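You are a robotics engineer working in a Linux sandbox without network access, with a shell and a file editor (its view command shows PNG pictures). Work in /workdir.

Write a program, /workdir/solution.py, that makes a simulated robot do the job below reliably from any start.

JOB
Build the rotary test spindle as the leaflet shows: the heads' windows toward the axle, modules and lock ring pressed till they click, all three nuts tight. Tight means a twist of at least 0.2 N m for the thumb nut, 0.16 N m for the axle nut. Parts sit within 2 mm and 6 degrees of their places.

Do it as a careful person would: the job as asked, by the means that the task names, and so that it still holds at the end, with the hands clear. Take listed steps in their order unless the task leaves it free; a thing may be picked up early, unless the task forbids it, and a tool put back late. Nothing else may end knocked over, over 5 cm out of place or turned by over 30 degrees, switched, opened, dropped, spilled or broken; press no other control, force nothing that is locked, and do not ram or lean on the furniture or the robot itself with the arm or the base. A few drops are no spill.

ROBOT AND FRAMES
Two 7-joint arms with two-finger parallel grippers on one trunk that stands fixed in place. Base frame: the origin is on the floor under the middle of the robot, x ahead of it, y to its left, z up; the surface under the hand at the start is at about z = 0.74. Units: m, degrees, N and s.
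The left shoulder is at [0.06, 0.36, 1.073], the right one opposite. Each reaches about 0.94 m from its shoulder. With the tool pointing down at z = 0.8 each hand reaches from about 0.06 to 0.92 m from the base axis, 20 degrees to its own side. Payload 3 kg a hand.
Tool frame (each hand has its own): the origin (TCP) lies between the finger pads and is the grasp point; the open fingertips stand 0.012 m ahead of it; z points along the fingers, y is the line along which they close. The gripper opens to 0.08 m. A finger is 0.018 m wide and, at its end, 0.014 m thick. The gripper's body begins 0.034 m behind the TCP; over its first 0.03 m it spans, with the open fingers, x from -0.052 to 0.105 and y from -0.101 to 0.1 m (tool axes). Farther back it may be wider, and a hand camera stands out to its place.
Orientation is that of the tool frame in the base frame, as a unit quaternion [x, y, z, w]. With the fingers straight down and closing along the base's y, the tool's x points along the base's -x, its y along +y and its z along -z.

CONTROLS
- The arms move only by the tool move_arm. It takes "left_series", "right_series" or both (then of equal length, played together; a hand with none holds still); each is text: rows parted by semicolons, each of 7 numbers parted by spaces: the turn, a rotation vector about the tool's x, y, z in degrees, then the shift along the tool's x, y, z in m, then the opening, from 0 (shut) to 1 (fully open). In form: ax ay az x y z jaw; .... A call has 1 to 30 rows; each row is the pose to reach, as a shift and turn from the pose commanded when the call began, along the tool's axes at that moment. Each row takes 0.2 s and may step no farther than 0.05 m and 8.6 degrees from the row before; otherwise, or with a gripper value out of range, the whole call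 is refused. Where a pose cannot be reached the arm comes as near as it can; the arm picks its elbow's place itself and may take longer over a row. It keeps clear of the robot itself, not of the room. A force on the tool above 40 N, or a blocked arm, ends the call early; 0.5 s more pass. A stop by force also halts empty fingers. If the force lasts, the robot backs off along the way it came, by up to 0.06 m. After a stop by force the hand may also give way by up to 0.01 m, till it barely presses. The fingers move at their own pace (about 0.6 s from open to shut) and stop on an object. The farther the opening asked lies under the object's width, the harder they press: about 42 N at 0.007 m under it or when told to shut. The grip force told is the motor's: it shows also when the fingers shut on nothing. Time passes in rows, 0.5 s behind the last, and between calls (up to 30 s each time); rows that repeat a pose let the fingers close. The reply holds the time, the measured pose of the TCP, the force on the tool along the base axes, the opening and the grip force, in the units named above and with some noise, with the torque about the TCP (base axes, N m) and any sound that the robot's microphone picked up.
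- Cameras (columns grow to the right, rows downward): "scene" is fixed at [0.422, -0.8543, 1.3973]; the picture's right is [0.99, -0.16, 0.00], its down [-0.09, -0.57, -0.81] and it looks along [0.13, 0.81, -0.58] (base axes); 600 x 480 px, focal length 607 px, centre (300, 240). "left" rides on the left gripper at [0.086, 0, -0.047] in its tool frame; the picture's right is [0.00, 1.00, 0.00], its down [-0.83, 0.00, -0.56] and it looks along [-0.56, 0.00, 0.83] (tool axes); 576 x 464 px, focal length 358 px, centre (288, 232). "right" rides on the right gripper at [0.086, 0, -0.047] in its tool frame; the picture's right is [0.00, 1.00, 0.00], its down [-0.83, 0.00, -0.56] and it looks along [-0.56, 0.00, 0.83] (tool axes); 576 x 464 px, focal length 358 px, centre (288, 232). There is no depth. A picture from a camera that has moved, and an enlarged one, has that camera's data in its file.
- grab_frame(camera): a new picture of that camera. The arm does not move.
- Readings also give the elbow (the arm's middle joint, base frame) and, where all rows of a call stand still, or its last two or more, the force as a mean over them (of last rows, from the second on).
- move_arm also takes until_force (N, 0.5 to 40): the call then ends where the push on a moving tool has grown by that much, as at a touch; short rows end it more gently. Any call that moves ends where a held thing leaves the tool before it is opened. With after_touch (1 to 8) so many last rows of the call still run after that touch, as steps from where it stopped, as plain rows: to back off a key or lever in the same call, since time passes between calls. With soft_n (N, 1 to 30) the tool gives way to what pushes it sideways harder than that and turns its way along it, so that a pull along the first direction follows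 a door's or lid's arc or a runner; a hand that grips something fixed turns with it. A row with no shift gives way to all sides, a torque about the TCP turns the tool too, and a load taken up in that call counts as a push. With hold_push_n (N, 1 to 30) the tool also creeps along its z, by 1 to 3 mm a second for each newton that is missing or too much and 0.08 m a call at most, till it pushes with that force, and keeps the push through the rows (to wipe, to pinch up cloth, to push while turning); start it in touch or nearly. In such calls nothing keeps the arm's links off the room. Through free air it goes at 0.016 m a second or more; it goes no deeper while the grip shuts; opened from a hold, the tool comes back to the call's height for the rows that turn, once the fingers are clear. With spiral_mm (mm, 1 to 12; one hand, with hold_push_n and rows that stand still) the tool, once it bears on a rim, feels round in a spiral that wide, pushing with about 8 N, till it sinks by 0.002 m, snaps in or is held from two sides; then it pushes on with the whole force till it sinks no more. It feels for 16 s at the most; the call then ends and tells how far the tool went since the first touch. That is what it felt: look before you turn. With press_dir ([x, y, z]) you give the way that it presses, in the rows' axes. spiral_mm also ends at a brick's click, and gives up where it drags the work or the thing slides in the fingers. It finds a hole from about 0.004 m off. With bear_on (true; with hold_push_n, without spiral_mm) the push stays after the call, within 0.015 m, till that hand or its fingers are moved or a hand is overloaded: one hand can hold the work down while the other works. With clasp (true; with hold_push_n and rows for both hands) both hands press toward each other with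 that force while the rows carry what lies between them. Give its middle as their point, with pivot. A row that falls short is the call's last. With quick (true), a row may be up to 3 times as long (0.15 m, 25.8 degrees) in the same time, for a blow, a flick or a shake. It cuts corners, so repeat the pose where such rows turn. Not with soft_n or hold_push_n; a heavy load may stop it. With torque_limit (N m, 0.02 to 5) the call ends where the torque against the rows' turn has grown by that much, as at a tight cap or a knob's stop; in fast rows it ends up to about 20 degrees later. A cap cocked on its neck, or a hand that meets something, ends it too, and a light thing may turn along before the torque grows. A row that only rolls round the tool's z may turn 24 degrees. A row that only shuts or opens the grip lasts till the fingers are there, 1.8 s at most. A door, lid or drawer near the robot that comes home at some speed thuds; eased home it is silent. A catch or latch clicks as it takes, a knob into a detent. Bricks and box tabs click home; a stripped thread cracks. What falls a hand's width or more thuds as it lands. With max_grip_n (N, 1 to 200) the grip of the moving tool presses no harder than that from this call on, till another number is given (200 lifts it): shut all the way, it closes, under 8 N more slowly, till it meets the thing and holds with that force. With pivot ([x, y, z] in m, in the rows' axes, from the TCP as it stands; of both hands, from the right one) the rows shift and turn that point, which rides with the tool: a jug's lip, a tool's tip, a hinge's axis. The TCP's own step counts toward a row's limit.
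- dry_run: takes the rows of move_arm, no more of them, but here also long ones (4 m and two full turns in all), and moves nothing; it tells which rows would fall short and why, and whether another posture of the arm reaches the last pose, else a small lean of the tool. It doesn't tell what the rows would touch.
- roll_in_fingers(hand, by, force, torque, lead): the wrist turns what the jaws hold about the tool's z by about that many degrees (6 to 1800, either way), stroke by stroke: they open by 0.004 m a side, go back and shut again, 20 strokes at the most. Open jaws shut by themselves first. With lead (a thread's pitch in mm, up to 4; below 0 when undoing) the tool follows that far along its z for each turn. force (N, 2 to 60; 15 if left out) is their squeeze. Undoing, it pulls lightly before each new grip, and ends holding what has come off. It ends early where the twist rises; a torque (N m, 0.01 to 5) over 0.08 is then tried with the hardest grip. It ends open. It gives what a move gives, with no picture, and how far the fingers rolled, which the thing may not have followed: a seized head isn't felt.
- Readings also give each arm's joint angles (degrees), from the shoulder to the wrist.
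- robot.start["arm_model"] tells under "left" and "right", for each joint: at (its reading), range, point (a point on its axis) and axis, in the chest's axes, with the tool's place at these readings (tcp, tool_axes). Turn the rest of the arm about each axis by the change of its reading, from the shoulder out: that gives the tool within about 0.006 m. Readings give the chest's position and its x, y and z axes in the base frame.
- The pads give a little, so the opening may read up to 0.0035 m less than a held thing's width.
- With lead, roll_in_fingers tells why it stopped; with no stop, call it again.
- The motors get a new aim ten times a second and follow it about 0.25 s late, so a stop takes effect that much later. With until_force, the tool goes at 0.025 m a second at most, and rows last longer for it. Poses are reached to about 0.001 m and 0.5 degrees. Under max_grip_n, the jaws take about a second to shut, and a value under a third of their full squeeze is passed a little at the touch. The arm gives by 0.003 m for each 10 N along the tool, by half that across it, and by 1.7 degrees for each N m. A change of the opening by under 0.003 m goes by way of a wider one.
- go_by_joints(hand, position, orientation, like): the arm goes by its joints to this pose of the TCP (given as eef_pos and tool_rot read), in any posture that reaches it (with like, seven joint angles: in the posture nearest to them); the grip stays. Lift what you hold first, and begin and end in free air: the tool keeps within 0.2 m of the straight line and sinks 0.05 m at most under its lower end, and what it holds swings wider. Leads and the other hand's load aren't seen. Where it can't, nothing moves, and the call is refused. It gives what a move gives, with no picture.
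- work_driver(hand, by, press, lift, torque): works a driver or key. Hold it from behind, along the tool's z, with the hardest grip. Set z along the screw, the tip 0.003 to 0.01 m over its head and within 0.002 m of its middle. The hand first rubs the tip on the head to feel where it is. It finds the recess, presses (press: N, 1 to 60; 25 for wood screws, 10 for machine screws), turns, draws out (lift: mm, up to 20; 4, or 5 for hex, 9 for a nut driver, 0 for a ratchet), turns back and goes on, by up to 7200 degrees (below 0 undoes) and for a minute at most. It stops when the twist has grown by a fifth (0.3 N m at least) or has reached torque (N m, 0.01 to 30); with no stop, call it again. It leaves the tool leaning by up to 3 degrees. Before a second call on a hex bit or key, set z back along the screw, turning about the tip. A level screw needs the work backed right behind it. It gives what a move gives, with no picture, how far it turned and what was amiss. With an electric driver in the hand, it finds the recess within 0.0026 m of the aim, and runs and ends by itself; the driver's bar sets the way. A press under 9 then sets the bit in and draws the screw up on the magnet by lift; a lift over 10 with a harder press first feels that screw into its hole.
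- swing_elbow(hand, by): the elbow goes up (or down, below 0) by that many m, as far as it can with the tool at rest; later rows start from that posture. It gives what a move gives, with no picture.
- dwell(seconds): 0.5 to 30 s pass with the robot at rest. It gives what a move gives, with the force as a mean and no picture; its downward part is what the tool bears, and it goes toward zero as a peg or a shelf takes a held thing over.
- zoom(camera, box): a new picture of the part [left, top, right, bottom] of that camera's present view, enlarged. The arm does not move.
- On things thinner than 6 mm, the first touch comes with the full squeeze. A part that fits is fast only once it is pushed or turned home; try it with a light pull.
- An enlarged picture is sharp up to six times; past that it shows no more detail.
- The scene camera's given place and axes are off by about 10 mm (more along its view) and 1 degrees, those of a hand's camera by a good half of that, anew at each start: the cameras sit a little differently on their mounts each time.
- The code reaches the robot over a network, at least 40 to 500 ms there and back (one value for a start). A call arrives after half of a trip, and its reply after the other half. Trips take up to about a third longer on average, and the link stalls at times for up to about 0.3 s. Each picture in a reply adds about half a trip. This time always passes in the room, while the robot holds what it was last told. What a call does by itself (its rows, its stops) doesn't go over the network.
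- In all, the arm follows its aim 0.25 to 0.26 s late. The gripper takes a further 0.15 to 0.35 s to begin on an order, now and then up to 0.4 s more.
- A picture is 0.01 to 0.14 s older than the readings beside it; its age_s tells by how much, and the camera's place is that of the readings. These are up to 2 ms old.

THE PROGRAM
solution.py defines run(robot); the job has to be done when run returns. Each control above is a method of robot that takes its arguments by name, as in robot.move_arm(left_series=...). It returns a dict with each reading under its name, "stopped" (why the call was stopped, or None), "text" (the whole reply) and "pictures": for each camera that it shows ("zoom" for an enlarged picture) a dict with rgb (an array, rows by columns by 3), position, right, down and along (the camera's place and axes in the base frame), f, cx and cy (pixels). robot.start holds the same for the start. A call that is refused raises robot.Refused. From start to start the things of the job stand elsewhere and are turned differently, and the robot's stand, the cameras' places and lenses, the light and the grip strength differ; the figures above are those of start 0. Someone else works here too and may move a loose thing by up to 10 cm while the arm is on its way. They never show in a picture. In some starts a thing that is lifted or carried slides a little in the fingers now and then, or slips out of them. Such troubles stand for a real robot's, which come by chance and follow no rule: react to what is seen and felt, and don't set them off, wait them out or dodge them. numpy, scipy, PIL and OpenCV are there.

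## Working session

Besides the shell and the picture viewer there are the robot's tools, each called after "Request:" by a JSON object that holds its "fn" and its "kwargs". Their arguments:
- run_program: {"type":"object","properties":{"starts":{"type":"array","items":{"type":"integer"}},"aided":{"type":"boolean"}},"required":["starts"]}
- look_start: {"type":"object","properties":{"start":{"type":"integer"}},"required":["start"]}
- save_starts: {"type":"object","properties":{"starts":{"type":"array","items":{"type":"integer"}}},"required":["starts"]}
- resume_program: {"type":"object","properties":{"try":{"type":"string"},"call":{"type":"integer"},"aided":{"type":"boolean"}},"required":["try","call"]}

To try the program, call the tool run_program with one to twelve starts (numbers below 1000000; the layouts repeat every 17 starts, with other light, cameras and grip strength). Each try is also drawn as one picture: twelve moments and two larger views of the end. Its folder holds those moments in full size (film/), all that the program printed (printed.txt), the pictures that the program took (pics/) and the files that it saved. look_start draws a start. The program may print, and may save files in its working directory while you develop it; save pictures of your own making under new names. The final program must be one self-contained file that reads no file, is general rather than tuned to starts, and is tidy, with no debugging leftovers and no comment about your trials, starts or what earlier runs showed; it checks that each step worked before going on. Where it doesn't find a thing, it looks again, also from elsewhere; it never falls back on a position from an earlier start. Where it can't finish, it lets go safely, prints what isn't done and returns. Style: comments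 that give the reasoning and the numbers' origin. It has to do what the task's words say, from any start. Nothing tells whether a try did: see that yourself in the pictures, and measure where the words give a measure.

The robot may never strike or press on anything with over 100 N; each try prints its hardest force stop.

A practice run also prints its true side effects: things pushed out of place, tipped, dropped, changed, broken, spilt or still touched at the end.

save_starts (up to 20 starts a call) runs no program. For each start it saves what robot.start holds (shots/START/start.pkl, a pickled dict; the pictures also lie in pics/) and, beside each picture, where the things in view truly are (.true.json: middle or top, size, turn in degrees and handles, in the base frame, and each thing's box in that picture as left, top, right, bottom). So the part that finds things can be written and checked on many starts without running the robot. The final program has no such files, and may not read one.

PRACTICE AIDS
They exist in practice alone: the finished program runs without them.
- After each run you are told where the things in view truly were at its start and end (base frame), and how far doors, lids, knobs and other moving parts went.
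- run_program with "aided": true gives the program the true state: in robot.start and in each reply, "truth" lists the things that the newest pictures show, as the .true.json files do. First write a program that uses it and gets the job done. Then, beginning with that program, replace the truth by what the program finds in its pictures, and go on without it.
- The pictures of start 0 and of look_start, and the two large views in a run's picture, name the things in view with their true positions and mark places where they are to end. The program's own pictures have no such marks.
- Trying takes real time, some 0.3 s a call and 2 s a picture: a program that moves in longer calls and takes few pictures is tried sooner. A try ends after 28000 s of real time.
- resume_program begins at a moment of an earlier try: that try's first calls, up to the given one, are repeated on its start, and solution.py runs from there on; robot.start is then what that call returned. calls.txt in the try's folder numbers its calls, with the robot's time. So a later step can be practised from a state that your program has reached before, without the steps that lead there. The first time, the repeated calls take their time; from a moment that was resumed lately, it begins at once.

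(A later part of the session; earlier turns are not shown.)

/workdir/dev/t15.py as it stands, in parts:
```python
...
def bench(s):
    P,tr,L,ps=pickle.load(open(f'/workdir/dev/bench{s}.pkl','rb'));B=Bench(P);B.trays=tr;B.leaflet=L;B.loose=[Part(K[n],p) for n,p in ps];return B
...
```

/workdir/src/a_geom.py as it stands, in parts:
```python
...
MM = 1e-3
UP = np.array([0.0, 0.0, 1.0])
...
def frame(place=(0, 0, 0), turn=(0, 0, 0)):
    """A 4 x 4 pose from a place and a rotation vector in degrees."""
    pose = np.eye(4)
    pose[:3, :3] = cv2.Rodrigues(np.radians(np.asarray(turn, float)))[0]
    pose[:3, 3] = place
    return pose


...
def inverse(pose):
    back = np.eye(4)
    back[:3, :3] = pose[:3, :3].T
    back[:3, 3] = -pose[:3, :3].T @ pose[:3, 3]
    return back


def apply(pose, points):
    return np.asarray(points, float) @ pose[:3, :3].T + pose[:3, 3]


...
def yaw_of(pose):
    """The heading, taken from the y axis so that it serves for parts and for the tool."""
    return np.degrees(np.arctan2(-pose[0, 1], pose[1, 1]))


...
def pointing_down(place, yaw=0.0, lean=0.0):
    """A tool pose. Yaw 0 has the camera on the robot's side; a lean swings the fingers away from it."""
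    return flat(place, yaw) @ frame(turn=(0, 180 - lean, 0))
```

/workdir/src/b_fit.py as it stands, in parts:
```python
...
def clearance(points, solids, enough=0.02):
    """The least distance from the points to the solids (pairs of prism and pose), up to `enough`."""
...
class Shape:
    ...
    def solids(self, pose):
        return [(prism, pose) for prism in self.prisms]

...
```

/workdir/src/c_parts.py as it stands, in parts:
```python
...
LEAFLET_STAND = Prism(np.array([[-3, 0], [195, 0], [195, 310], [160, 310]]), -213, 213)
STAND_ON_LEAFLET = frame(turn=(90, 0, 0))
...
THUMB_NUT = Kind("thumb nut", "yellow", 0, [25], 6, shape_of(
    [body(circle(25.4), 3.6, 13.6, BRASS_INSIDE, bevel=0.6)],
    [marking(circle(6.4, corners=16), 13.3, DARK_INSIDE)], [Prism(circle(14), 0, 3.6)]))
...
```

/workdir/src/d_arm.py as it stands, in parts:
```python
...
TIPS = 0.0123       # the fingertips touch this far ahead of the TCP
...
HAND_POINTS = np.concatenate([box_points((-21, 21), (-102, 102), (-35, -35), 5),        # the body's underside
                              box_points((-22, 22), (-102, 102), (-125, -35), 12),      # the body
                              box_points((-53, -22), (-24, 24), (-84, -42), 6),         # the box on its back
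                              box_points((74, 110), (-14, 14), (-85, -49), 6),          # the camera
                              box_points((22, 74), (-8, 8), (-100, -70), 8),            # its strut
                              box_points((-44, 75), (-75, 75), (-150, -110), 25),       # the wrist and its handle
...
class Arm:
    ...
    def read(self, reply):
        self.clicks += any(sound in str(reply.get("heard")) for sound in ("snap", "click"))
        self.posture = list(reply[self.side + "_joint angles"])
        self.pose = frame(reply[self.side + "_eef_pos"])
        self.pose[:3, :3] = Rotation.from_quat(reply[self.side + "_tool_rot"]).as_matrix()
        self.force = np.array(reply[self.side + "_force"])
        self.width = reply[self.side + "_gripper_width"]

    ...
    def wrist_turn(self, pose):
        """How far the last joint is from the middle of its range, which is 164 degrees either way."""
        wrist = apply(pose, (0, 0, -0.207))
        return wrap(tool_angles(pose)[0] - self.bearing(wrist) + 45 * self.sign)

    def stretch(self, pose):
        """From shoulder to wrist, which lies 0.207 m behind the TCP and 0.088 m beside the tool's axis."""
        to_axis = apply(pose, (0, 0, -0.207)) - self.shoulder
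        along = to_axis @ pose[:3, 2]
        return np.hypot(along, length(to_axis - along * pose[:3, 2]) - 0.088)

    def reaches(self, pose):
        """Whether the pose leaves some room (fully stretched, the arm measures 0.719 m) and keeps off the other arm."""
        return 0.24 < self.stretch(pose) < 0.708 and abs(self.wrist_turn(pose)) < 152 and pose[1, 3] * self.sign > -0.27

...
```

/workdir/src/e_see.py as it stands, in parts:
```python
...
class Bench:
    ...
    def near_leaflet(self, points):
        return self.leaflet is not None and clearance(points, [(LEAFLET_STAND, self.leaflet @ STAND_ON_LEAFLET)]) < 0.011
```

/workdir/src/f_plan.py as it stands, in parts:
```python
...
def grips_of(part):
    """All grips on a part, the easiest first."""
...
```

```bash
        arm, part = self.arm, self.part
        self.place.give_way_to(arm)
        arm.opening = min(OPEN, self.plan.grip.span + 0.03)
        self.place.travel(arm, self.above_part(0.06))
        self.sight(arm.look(), 0.02)
        self.plan = best_plan(self.bench, [arm], part, self.step)
        if not self.plan:
            raise self.trouble("is out of reach")
        arm.opening = self.plan.take.opening
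        self.place.travel(arm, self.above_part(0.01))
        self.sight(self.look_at_part(0.01), 0.004)
        tool = part.pose @ self.plan.grip.tool
        if length(turn_of(inverse(tool) @ arm.pose)) > 10:
            raise self.trouble("has been turned")
        arm.feel(tool, 4)
        if apart(arm.pose, tool) > 2.5 * MM:
            raise self.trouble("could not be got between the fingers")
        arm.set_fingers(0)
        # The pads give, so the opening reads up to 3.5 mm too little.
        if not -4 * MM < arm.width - self.plan.grip.width < 2 * MM:
            raise self.trouble("is not in the fingers as meant")
        self.bench.loose.remove(part)
        self.held = inverse(self.plan.grip.tool)

    def measure_hold(self):
        """Finds just how it sits in the fingers; tells whether that could be seen."""
        view, grip, before = self.look_at_part(0.006), self.plan.grip, self.part.pose
        # The fingers have centred and squared it, and it still stands on the floor: only its place along them is open.
        axes = flat((*(view.tool @ self.held)[:2, 3], before[2, 3]), yaw_of(view.tool))
        pose = shifted(axes, axes[:3, 0] * (axes[:3, 0] @ (before - axes)[:3, 3])) @ flat((0, 0, 0), -grip.yaw)
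        self.part.pose = fit([view], self.kind.shape, pose, (10, 6, 4, 3), (1, 0.3, FIXED, FIXED, FIXED, FIXED), axes)
        self.held, self.first_sight = inverse(view.tool) @ self.part.pose, self.part.agreement([view])
        note("held", self.held[:3, 3] * 1e3, self.first_sight, "width", self.arm.width * 1e3, self.arm.side, "lean", grip.lean)
        keep("shut", view, self.part)
        return self.first_sight > 0.45

    def comes_loose(self, by=0.01):
        """Pulls lightly upward; tells whether the part came along."""
        return not self.arm.feel(shifted(self.arm.aim.pose, UP * by), 5)

    def carry(self, tool):
        self.place.travel(self.arm, tool, apply(self.held, self.kind.points))
        self.check_grip()

    def check_grip(self):
        self.part.pose = self.arm.pose @ self.held
        if self.arm.width < 4 * MM:
            self.held = None
            raise self.trouble("has slipped out of the fingers")

    def sits_true(self):
        """Whether it still sits in the fingers well enough for fitting. A slide straight down is allowed for."""
        view = self.look_at_part(0.008)
        shape, before = self.kind.shape, view.tool @ self.held
        spare = self.kind.height - self.kind.tips - self.plan.grip.rise - 4 * MM
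        poses = [fit([view], shape, shifted(before, -UP * slide), (8, 5, 3), (FIXED, FIXED, 2, FIXED, FIXED, FIXED))
                 for slide in np.arange(0, max(spare, MM), MM)]
        self.part.pose = max(poses, key=lambda pose: evidence([view], shape, pose))
        if apart(self.part.pose, before) > 0.6 * MM:
            self.held = inverse(view.tool) @ self.part.pose
        note("carried", (self.part.pose - before)[2, 3] * 1e3, self.part.agreement([view]) / self.first_sight, self.arm.width * 1e3)
        keep("carried", view, self.part)
        return self.part.agreement([view]) > 0.68 * self.first_sight

    # ---- letting it go

    def let_go(self, opening):
        self.arm.relax()
        self.arm.set_fingers(opening)
        self.held = None
        self.arm.move(shifted(self.arm.aim.pose, UP * 0.05))

    def resting_places(self):
        """Stances for setting it down on the bare bench and how it would then lie, the best first."""
        arm, grip, kind = self.arm, self.plan.grip, self.kind
        for spot in self.bench.free_spots(kind, arm.pose[:3, 3]):
            options = []
            for yaw in range(0, 360, 30):
                put, settled = (self.bench.lying(kind, spot, pointing_down(spot, yaw, lean) @ inverse(grip.tool))
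                                for lean in (grip.put_lean, grip.lean - grip.tilt))
                stance = Stance(self.bench, arm, self.part, shifted(put, UP * 0.004), grip)
                if stance.cost < np.inf:
                    options.append((stance, settled))
            yield from sorted(options, key=lambda option: option[0].cost)

    def set_aside(self):
        """Sets it down where it can be taken anew, if possible so that the next grip leads straight on."""
        best = (np.inf, None, None)
        for stance, settled in itertools.islice(self.resting_places(), 20):
            then = best_plan(self.bench, self.place.arms, Part(self.kind, settled), self.step)
            best = min(best, (then.cost if then else 1000, stance, settled), key=lambda option: option[0])
            if then and (then.put or self.plan.grip.tilt and abs(then.grip.tilt) < abs(self.plan.grip.tilt)):
                break
        _, stance, settled = best
        if not stance:
            raise self.trouble("has no room on the bench")
        note("STAGE", settled[:3, 3], self.plan.grip.lean, self.plan.grip.tilt)
        self.carry(shifted(stance.tool, UP * 0.04))
        self.arm.feel(shifted(stance.tool, -UP * 0.012))
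        self.check_grip()
        self.part.pose = settled
        self.bench.loose.append(self.part)
        self.let_go(stance.opening)

    # ---- fitting it

    def line_up(self, at_seat):
        """Brings it over its seat, unless it is there already; gives the tool's pose for when it is home."""
        arm, bench, step = self.arm, self.bench, self.step
        yaw = yaw_of(self.plan.put.pose if not at_seat else self.part.pose) - yaw_of(bench.plate @ step.seat)
        if self.kind.period:
            yaw -= wrap(yaw, self.kind.period)
        if not at_seat:
            if step.torque:
                yaw += self.STROKE - arm.wrist_turn(self.plan.put.tool)
            self.carry(shifted(bench.plate @ step.seat @ flat((0, 0, 0), yaw) @ inverse(self.held), UP * (step.depth + self.HOVER)))
            if not self.sits_true():
                return None
        view = arm.look()
        view.hiding += self.part.solids()
        keep("over", view, self.part)
        if not bench.follow_plate([view]):
            raise Trouble("the base plate is not where it was")
        home = bench.seat_of(step, [view]) @ flat((0, 0, 0), yaw) @ inverse(self.held)
        if not at_seat and arm.feel(shifted(home, UP * (step.depth + 3 * MM)), step=5 * MM):
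            raise self.trouble("met something over its seat")
        return home

    def height(self, home):
        return self.arm.pose[2, 3] - home[2, 3]

    def insert(self, home):
        """Lowers it into its guide. Where it lands on a rim, it is rubbed round in widening circles till it drops."""
        arm, lowest = self.arm, home[2, 3] - 3 * MM
        arm.feel(at_height(home, lowest), step=2 * MM)
        note("landed", (arm.pose - home)[:3, 3] * 1e3, arm.force)
        # The arm may stand a millimetre off its aim; the circles make up for that.
        middle = (arm.aim.pose + 0.7 * (home - arm.unloaded))[:2, 3]
        radii = [0.6, 0.9, 0.5, 1.3, 1.0, 1.7, 2.2]
        tries = 0
        while self.height(home) > self.step.caught and not arm.clicks:
            if tries == len(radii):
                raise self.trouble("did not find its guide")
            before = self.height(home)
            arm.rub(middle, radii[tries] * MM)
            note("rubbed", radii[tries], (arm.pose - home)[:3, 3] * 1e3, arm.force)
            self.check_grip()
            tries += 1
            if self.height(home) < before - 2 * MM:     # it is through one rim, and may come on another
                middle, tries = middle + (arm.GIVE * arm.force)[:2], 0
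                if arm.force[2] < 2:
                    arm.feel(at_height(arm.aim.pose, lowest), step=2 * MM)
                    note("landed", (arm.pose - home)[:3, 3] * 1e3, arm.force)

    def press(self, home):
        """Presses it home; one with a latch harder each time, but no more once it has clicked."""
        arm = self.arm
        for force in (6, 16, 24, 30) if self.step.clicks else (6,):
            if not arm.clicks:
                arm.push(force, [arm.aim.pose] * 6)
                note("pressed", (arm.pose - home)[:3, 3] * 1e3, arm.force)
        if self.step.clicks and not arm.clicks:
            raise self.trouble("did not click")

    def stroke(self, home, start, end, pace, torque):
        """Grips the nut anew with the wrist at `start` and turns it on; tells whether the twist rose to the torque."""
        arm = self.arm
        place = (*(arm.aim.pose[:2, 3] + (arm.GIVE * arm.force)[:2] / 2), home[2, 3] + self.PITCH * (start - end) / 360)
        arm.set_fingers(self.plan.grip.width + 0.01)
        arm.move(pointing_down(place, yaw_of(arm.aim.pose)))
        arm.send(arm.rolled(start, 23))
        arm.aim.correct(arm.pose)
        arm.set_fingers(0)
        self.check_grip()
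        reached = arm.send(arm.rolled(end, pace, self.PITCH), torque_limit=round(torque, 3))
        note("rolled", start - arm.wrist_turn(arm.pose), reached, torque, (arm.pose - home)[:3, 3] * 1e3, arm.force, arm.width * 1e3)
        return reached

    def screw(self, home):
        """Starts a nut on its thread, runs it down and tightens it."""
        arm, torque = self.arm, self.step.torque
        for _ in range(3):
            arm.push(3, arm.rolled(-self.STROKE, 15))
            started = not self.comes_loose(3 * MM)
            note("started", started, (arm.pose - home)[:3, 3] * 1e3, arm.force)
            if started:
                break
            arm.push(3, arm.rolled(self.STROKE, 15))
        else:
            raise self.trouble("did not take the thread")
        arm.relax()
        # Each new grip is a quarter turn off the last, so that the fingers centre the nut both ways in turn.
        # The thread is about nine such strokes long.
        if not any(self.stroke(home, self.STROKE, -self.STROKE, 23, 0.6 * torque) for _ in range(16)):
            raise self.trouble("did not come to its seat")
        # It gets half as much again as is asked. Weak fingers slip before that; then a tenth more must show.
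        for share in (1.5, 1.5, 1.1, 1.5, 1.1, 1.1):
            now = arm.wrist_turn(arm.aim.pose)
            start = now + 90 if now + 90 < self.STROKE else now - 90
            if self.stroke(home, start, start - 90, 6, share * torque):
                return
        raise self.trouble("did not get tight")

    def build_in(self):
        """Takes the part and fits it; tells whether it did so, or only set it aside for a better grip."""
        arm, step = self.arm, self.step
        self.take()
        at_seat = length((self.part.pose - self.bench.plate @ step.seat)[:2, 3]) < 3 * MM
        direct = self.plan.put and self.measure_hold()
        if not (direct and at_seat) and not self.comes_loose():
            raise self.trouble("is caught on something")
        home = self.line_up(at_seat) if direct else None
        if home is None:
            self.set_aside()
            return False
        checkpoint_over(self, home)
        arm.clicks = 0
        self.insert(home)
        if step.torque:
            self.screw(home)
        else:
            self.press(home)
        self.fast = True
        self.let_go(self.plan.put.opening)
        return True

    def back_off(self):
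        """Frees the hand after a mishap: a part that is still held is set aside, unless it has got fast."""
        arm = self.arm
        if self.held is not None and arm.opening == 0 and arm.width > 4 * MM:
            arm.relax()
            if self.comes_loose(0.045):
                self.set_aside()
                return
            arm.relax()
        self.held = None
        if arm.opening == 0:
            arm.set_fingers(arm.width + 0.006)
        arm.move(at_height(arm.aim.pose, max(arm.pose[2, 3], self.bench.z + 0.11)), step=0.02)
E
cat > src/i_job.py <<'E'


# ------------------------------------------------------------------------- the job

class Job:
    ATTEMPTS = 12       # for each part, those included in which it is only set down elsewhere

    def __init__(self, robot):
        self.place = Workplace(robot)
        self.handling = None

    def survey(self):
        for rounds in range(3):
            try:
                self.place.rounds = rounds
                return self.place.first_survey()
            except Trouble as trouble:
                print(f"Looking again, as {trouble}.")
        raise Trouble("the bench could not be made out")

    def choose(self, step):
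        """The plan for the handiest loose part of the step's kind; one that lies on the plate goes first."""
        bench = self.place.bench
        parts = [part for part in bench.loose if part.kind is step.kind]
        plans = [plan for part in parts if (plan := best_plan(bench, self.place.arms, part, step))]
        if not plans:
            raise Trouble(f"no {step.kind.name} {'can be got at' if parts else 'was found'}")
        return min(plans, key=lambda plan: (bench.floor_at(plan.part.middle) < bench.plate[2, 3], plan.cost))

    def check_seat(self, step, views):
        """Enters the part on the step's seat as built or, if it is not home yet, as loose; gives it, or None."""
        bench = self.place.bench
        bench.follow_plate(views)
        part = bench.at_seat(step, views)
        keep("built", views[0], part)
        if part:
            fast = self.handling.fast or not (step.clicks or step.torque)
            seat = bench.plate @ step.seat
            if fast and part.pose[2, 3] < seat[2, 3] + 1.7 * MM:
                part.pose = at_height(part.pose, seat[2, 3]) if part.kind is HEAD else seat
                bench.built.append(part)
            else:
                bench.loose.append(part)
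        return part

    def recover(self, step):
        """Frees the hand and finds out how things stand after a mishap."""
        place, handling = self.place, self.handling
        last_seen = seat = (place.bench.plate @ step.seat)[:3, 3]
        if handling:
            if handling.held is not None:
                handling.part.pose = handling.arm.pose @ handling.held
            last_seen = handling.part.middle
            place.bench.loose = [part for part in place.bench.loose if part is not handling.part]
            handling.arm.mishaps.append(handling.arm.aim.pose)
            handling.back_off()
            if handling.part not in place.bench.loose and length((last_seen - seat)[:2]) < 0.03:
                if self.check_seat(step, place.close_views(seat)):
                    return
        place.survey_again(step.kind, last_seen)

    def do(self, step):
        bench = self.place.bench
        before, trouble = len(bench.built), None
        for arm in self.place.arms:
            arm.mishaps = []
        for _ in range(self.ATTEMPTS):
            try:
                if trouble:
                    self.recover(step)
                self.handling = trouble = None
                checkpoint(self, step.kind.name)
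                if len(bench.built) == before:
                    self.handling = Handling(self.place, step, self.choose(step))
                    if self.handling.build_in() and not self.check_seat(step, [self.handling.arm.look()]):
                        raise self.handling.trouble("does not show on its seat")
                if len(bench.built) > before:
                    return
            except Trouble as mishap:
                trouble = mishap
                note("TROUBLE", trouble)
                print(f"Trying again, as {trouble}.")
        raise trouble or Trouble(f"the {step.kind.name} could not be gripped for fitting")

    def stand_clear(self):
        """Leaves nothing in the fingers, and takes both hands away from the work."""
        for _ in range(3):
            try:
                if self.handling:
                    self.handling.back_off()
                for arm in self.place.arms:
                    self.place.park(arm)
                return
            except Trouble as trouble:
                print(f"The hands are not clear yet, as {trouble}.")


def run(robot):
    job = resumed(robot) or Job(robot)
    try:
        if not job.place.bench:
            job.survey()
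        for step in STEPS[len(job.place.bench.built):]:
            job.do(step)
    except Trouble as trouble:
        print(f"Stopped, as {trouble}.")
    job.stand_clear()
    undone = STEPS[len(job.place.bench.built) if job.place.bench else 0:]
    print("Not fitted: " + ", ".join(step.kind.name for step in undone) + "." if undone else "The spindle is built.")
E
rm src/g_job.py
cat > dev/e3.py <<'E'
exec(open('/workdir/dev/sub.py').read())
sub('f','def free_way(bench, arm, goal, load=np.zeros((0, 3))):','NO_LOAD = np.zeros((0, 3))\n\n\ndef free_way(bench, arm, goal, load):')
sub('c','PLATE_THICK, TRAY_FLOOR = 16 * MM, 4 * MM\n','BENCH_HEIGHT = 0.74     # as the task gives it; it is felt more exactly in each run\nPLATE_THICK = 16 * MM\n')
sub('e','''    def odd_places(self''','''    def find_all(self, views):
        """Finds the trays, the leaflet and the parts that are not built in yet; gives the kinds that are missing."""
        self.find_trays(views)
        self.find_leaflet(views)
        if self.leaflet is not None:
            for view in views:
                view.hiding.append((LEAFLET_STAND, self.leaflet @ STAND_ON_LEAFLET))
        self.loose = []
        missing = self.find_parts(views, [step.kind for step in STEPS[len(self.built):]])
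        note("missing", [kind.name for kind in missing])
        return missing

    def odd_places(self''')
sub('e','''    def near_leaflet(self''','''    def free_spots(self, kind, near):
        """Places on the bare bench that both arms reach easily, the roomiest and nearest first."""
        spots = [np.array([x, y, self.z]) for x in np.arange(0.42, 0.58, 0.025) for y in np.arange(-0.24, 0.25, 0.03)]
        solids = self.known_solids() + self.fixtures()
        rooms = [clearance(spot + UP * [[2 * MM], [8 * MM]], solids, kind.radius + 0.05) for spot in spots]
        ranked = sorted(zip(spots, rooms), key=lambda pair: 0.05 * length((pair[0] - near)[:2]) - pair[1])
        return [spot for spot, room in ranked if room > kind.radius + 0.008]

    def near_leaflet(self''')
sub('e','''                seen = fit(views, BRACKET.shape, bracket.pose, (6, 4, 3, 2), (1, 1, FIXED, FIXED, FIXED, 3))
''','''                others = self.known_solids(without=bracket)
                seen = fit([view.behind(others) for view in views], BRACKET.shape, bracket.pose, (6, 4, 3, 2),
                           (1, 1, FIXED, FIXED, FIXED, 3))
''')
sub('e','''        before = [view.hiding for view in views]
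        for view in views:
            view.hiding = view.hiding + [solid for part in self.built for solid in part.solids()]
''','''        views = [view.behind([solid for part in self.built for solid in part.solids()]) for view in views]
''')
sub('e','''        for view, hiding in zip(views, before):
            view.hiding = hiding
''','')
sub('e','''            view.explain(self.known_solids())
            view.hiding = view.hiding + self.known_solids() + [(PLATE_SLAB, self.plate)]
''','''            view.explain(self.known_solids())
        views = [view.behind(self.solids_near(place)) for view in views]
''')
sub('e','''        for view in views:
            view.hiding = view.hiding + self.known_solids()
''','''        views = [view.behind(self.solids_near(seat[:3, 3])) for view in views]
''')
sub('e','''        if self.leaflet is not None:
            for view in views:
                view.hiding.append((LEAFLET_STAND, self.leaflet @ STAND_ON_LEAFLET))
''','''        if self.leaflet is not None:
            for view in views:
                view.hiding.append((LEAFLET_STAND, self.leaflet @ STAND_ON_LEAFLET))
''')
between('e','    def known_solids(self)','    def free_spots','''    def known_solids(self, without=None):
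        """The parts, and what is fixed on the plate."""
        parts = [part for part in self.loose + self.built if part is not without]
        return PLATE.solids(self.plate) + [solid for part in parts for solid in part.solids()]

    def solids_near(self, place):
        return [(prism, pose) for prism, pose in self.known_solids()
                if length(apply(pose, prism.middle) - place) < prism.radius + 0.07]

    def solids(self, without=None):
        return self.known_solids(without) + self.fixtures() + [(BENCH_TOP, flat((0, 0, self.z)))]

''')
sub('e','solids = PLATE.solids(self.plate) + [(PLATE_SLAB, self.plate)]','solids = [(PLATE_SLAB, self.plate)]')
sub('e','''            taken = [solid for other in self.loose + self.built for solid in other.solids()] + self.fixtures()
            if part.kind in wanted and score > 0.4 and clearance(part.middle[None], taken) > 0:''','''            if part.kind in wanted and score > 0.4 and clearance(part.middle[None], self.solids()) > 0:''')
sub('b','''    def hidden(self''','''    def behind(self, solids):
        """The same view, knowing that these solids are in the way too."""
        view = copy.copy(self)
        view.hiding = self.hiding + solids
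        return view

    def hidden(self''')
sub('a','import functools\n','import copy\nimport functools\n')
E
python3 dev/e3.py
python3 - <<'E'
s=open('/workdir/dev/wrap.py').read()
s=s.replace("""d={k:v for k,v in job.__dict__.items() if k!='grips'}
    for a in job.arms: a.reply={k:v for k,v in a.reply.items() if k not in('pictures','truth')}
""","""d=job.__dict__;globals()['_JOB']=job
""").replace(";job.grips={kind: grips_of(kind) for kind in KINDS}","")
s=s.replace("def resumed(robot):","def checkpoint_over(h,home): h.home=home;checkpoint(_JOB,'over')\ndef resumed(robot):")
open('/workdir/dev/wrap.py','w').write(s)
s=open('/workdir/dev/ba.py').read()
s=s.replace("[a-f]_*.py')): exec(open(f).read())","[a-z]_*.py')): exec(open(f).read())\nQUIET=False\ndef note(*a):\n    if not QUIET: print('#',*a)\ndef keep(*a): pass")
s=s.replace("v.hiding=h;","v.hiding=h;v.explained=np.zeros(v.rgb.shape[:2],np.uint8);")
open('/workdir/dev/ba.py','w').write(s)
s=open('/workdir/dev/wrap.py').read().replace("('smooth','hiding')","('smooth','hiding','explained')");open('/workdir/dev/wrap.py','w').write(s)
E
cat > dev/t15.py <<'E'
exec(open('/workdir/dev/ba.py').read())
class R: start=pickle.load(open('/workdir/shots/0/start.pkl','rb'))
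W=Workplace(R);arms=W.arms
def bench(s):
    P,tr,L,ps=pickle.load(open(f'/workdir/dev/bench{s}.pkl','rb'));B=Bench(P);B.trays=tr;B.leaflet=L;B.loose=[Part(K[n],p) for n,p in ps];return B
if __name__=='__main__' and 't15' in sys.argv[0]:
 for s in [int(a) for a in sys.argv[1:]]:
    B=bench(s);o=[];t=time.time()
    for st in STEPS:
        kind=st.kind
        c=[(best_plan(B,arms,p,st),p) for p in B.loose if p.kind is kind]
        pl,p=min(c,key=lambda x:x[0].cost if x[0] else 99)
        o.append('%s:%s'%(kind.name.split()[-1][:4],'NONE%s'%p.pose[:2,3] if not pl else '%s%s%.0f%s'%('' if pl.put else 'STAGE',pl.arm.side[0],pl.cost,'/%d'%pl.grip.lean if abs(pl.grip.lean)>1 else '')))
        B.loose.remove(p);B.built.append(Part(kind,B.plate@st.seat))
    print(s,*o,round(time.time()-t),flush=True)
E
(python3 dev/t15.py 0 1 2 3 4 5 & python3 dev/t15.py 6 7 11 12 13 14; wait)
```

```text
0 brac:l1 brac:l4 nut:l2 nut:l2 head:l2 head:r2 leve:l1 modu:l1 modu:l3/7 bear:r1 spac:r1 bear:r1 hub:r1 disc:r1 ring:r2 nut:r1 3
6 brac:r1 brac:l6/14 nut:r0 nut:STAGEl10 head:r2 head:l4/8 leve:r1 modu:r1 modu:STAGEl10 bear:r0 spac:r1 bear:r0 hub:r0 disc:r0 ring:r0 nut:r1 3
1 brac:l1 brac:STAGEl11 nut:l0 nut:l1 head:l1 head:r4/7 leve:l2 modu:l1 modu:l1 bear:l0 spac:r1 bear:r2 hub:l0 disc:r1 ring:r1 nut:r1 3
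7 brac:l1 brac:STAGEl17 nut:l0 nut:l1 head:l2 head:l3 leve:r1 modu:l1 modu:l2 bear:r1 spac:STAGEr15 bear:r1 hub:r0 disc:r0 ring:r0 nut:r1 4
2 brac:l0 brac:l5 nut:l1 nut:l1 head:l1 head:STAGEl16/21 leve:l1 modu:l1 modu:l2 bear:r1 spac:l2 bear:r2 hub:r1 disc:r1 ring:r1 nut:STAGEr12/8 3
11 brac:l1 brac:STAGEl11 nut:l1 nut:l2 head:r2 head:l3 leve:r1 modu:l1 modu:STAGEl16/28 bear:r0 spac:r2 bear:r1 hub:r1/-8 disc:r0 ring:r0 nut:r0 3
3 brac:l1 brac:l2 nut:l1 nut:l1 head:l1 head:r2 leve:l1 modu:l1 modu:l2 bear:r1 spac:r3 bear:r1 hub:STAGEr15/28 disc:r1 ring:r1 nut:l1 4
12 brac:l1 brac:l6/15 nut:l1 nut:r1 head:r2 head:STAGEl15/15 leve:l3 modu:r1 modu:STAGEl14 bear:r1 spac:r0 bear:r1 hub:r0 disc:r1 ring:r1 nut:r1 4
4 brac:r1 brac:r2 nut:r1 nut:STAGEl13/15 head:l1 head:STAGEl16/14 leve:r0 modu:l2 modu:STAGEl11 bear:r0 spac:r1 bear:r2 hub:r0 disc:r1 ring:r0 nut:r0 3
13 brac:l3 brac:l5/15 nut:l1 nut:STAGEl15/29 head:r1 head:r1 leve:r1 modu:r2 modu:STAGEl15/7 bear:r0 spac:r1 bear:r1 hub:r0 disc:r1 ring:r0 nut:STAGEr12/8 3
14 brac:l1 brac:l2 nut:l0 nut:l2 head:r1 head:STAGEl11 leve:l6/14 modu:l1 modu:r1 bear:r0 spac:r0 bear:r1 hub:r0 disc:r0 ring:r0 nut:r1 3
5 brac:l1 brac:l2 nut:l2 nut:NONE[0.892 0.259] head:l2 head:STAGEl20/15 leve:l1 modu:l1 modu:l5 bear:l0 spac:l1 bear:r1 hub:l0 disc:r1 ring:r0 nut:r0 5
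```

```bash
cd /workdir && grep -h "left the tool" runs/017*/log.txt | cut -c1-230; cat > dev/t16.py <<'E'
exec(open('/workdir/dev/t15.py').read())
B=bench(5);print(B.leaflet[:3,3],yaw_of(B.leaflet),[(t[:3,3],yaw_of(t)) for t in B.trays])
for p in B.loose:
    if p.pose[0,3]>0.8: print(p.kind.name,p.pose[:3,3],(inverse(B.leaflet)@p.pose)[:3,3])
for s in range(17):
  T={}
  for f in glob.glob(f'/workdir/shots/{s}/pics/*.true.json'):
    for t in json.load(open(f))['things']: T[(t['name'],tuple(t.get('centre',t.get('top',[0]))))]=t
  print(s,[(t['name'],t['centre'],t['tilt']) for t in T.values() if t.get('tilt') and 'leaf' not in t['name']],[(t['name'][-6:],t['centre'][:2]) for t in T.values() if 'centre' in t and t['centre'][0]>0.85 and t['size'][0]<0.12 and t['centre'][2]<0.8])
p=[p for p in B.loose if p.kind is THUMB_NUT and p.pose[0,3]>0.85][0]
import collections;C=collections.Counter()
for g in grips_of(p):
    tool=p.pose@g.tool;a=arms[0]
    if not a.reaches(tool): C['reach',round(g.lean)]+=1;continue
    hand=apply(tool,HAND_POINTS)
    if B.near_leaflet(hand): C['leaf',round(g.lean)]+=1;continue
    if clearance(hand,B.solids(p),2*MM)<2*MM: C['hand',round(g.lean)]+=1;continue
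    C['fingers',round(g.lean),g.yaw]+=1
print({k:v for k,v in C.items() if k[0] in('hand','fingers')})
E
python3 dev/t16.py
```

```text
256 move_arm left=24:-0.2704 -0.3239 77.23 -20.14 -533.6 -58.23 0 -> t=599.9 p=[739.3,152.6,826.8] yaw=-62.0 z=[0.6,0.2] F=[-0.7,-0.7,-0.9] T=[0.07,-0.01,0.0] w=0.0 g=20.9 q=[8,46,11,88,-11,47,-39] STOP stopped in row 17 (left han
   # TROUBLE the left arm was stopped: stopped in row 17 (left hand): the held thing left the tool; the commanded pose is now the measured one
313 move_arm right=14:0.005465 0.03014 -15.26 -309.8 -67.98 -113.4 0 -> t=700.2 p=[559.8,-79.9,835.8] yaw=68.7 z=[-0.4,0.2] F=[1.4,1.3,0.1] T=[-0.06,0.07,0.03] w=0.0 g=22.5 q=[13,26,16,122,-12,33,-31] STOP stopped in row 11 (right
   # TROUBLE the right arm was stopped: stopped in row 11 (right hand): the held thing left the tool; the commanded pose is now the measured one
[ 0.803 -0.008  0.74 ] 5.248384107184033 [(array([0.626, 0.316, 0.74 ]), np.float64(-0.05219025913930542)), (array([ 0.64 , -0.292,  0.74 ]), np.float64(176.1362301877306))]
interface module [0.811 0.291 0.74 ] [ 0.036  0.297 -0.   ]
thumb nut [0.892 0.259 0.74 ] [0.113 0.258 0.   ]
head bracket [0.821 0.43  0.74 ] [0.058 0.435 0.   ]
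read head [0.802 0.362 0.74 ] [0.033 0.369 0.   ]
0 [] []
1 [] []
2 [] [('d head', [0.895, 0.379])]
3 [] [('le hub', [0.915, -0.258])]
4 [] [('mb nut', [0.882, 0.272])]
5 [('thumb nut', [0.511, 0.431, 0.749], 17)] [('mb nut', [0.892, 0.26])]
6 [] []
7 [] []
8 [] []
9 [] []
10 [] [('le hub', [0.914, -0.207]), ('mb nut', [0.865, 0.437])]
11 [] [('module', [0.863, 0.071])]
12 [] [('d head', [0.858, 0.19])]
13 [('thumb nut', [0.755, 0.328, 0.748], 18)] [('mb nut', [0.872, 0.089])]
14 [] []
15 [] []
16 [] []
{}
```

```bash
cd /workdir && cat > dev/t16.py <<'E'
exec(open('/workdir/dev/t15.py').read())
B=bench(5);a=arms[0]
p=[p for p in B.loose if p.kind is THUMB_NUT and p.pose[0,3]>0.85][0]
S=[(LEAFLET_STAND, B.leaflet @ STAND_ON_LEAFLET)]
for roll in (0,6,-6,10,-10):
  o=[]
  for yaw in range(-180,180,5):
    for lean in range(-48,34,3):
        tool=pointing_down(p.middle+UP*0.003,yaw,0)@frame(turn=(roll,0,0))@frame(turn=(0,-lean,0))@frame((0,0,-TIPS+0.002))
        c=clearance(apply(tool,HAND_POINTS),S,0.05)
        if abs(a.wrist_turn(tool))<152:o.append((round(min(c-0.011,0.708-a.stretch(tool))*1e3),yaw,lean,round(c*1e3),round(a.stretch(tool)*1e3),round(a.wrist_turn(tool))))
  print(roll,sorted(o)[::-1][:5])
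E
python3 dev/t16.py; python3 - <<'E'
import cv2
a=cv2.imread('/workdir/shots/5/pics/000_scene.png');cv2.imwrite('/workdir/v/a.jpg',cv2.resize(a[30:330,250:600],None,fx=2,fy=2,interpolation=cv2.INTER_CUBIC))
E
```

```text
0 [(-2, -60, 33, 9, 707, -15), (-3, -60, 30, 8, 710, -15), (-5, -60, 27, 6, 713, -14), (-6, -65, 33, 16, 714, -20), (-8, -55, 33, 3, 700, -10)]
6 [(-1, 110, -48, 10, 706, 149), (-5, -55, 33, 6, 712, -9), (-7, 110, -45, 4, 706, 150), (-7, 105, -45, 5, 715, 144), (-8, 105, -48, 11, 716, 144)]
-6 [(4, -65, 33, 15, 701, -22), (1, -65, 30, 12, 703, -21), (0, -70, 33, 22, 708, -27), (-1, -65, 27, 10, 705, -20), (-1, -70, 30, 18, 709, -26)]
10 [(-1, 105, -48, 10, 709, 142), (-3, 110, -48, 8, 699, 147), (-7, 105, -45, 4, 708, 143), (-9, 110, -45, 2, 699, 148), (-10, 100, -45, 6, 718, 137)]
-10 [(9, -70, 33, 20, 699, -28), (6, -70, 30, 17, 700, -27), (3, -65, 33, 14, 693, -22), (2, -70, 27, 13, 701, -26), (2, -75, 33, 23, 706, -33)]
```

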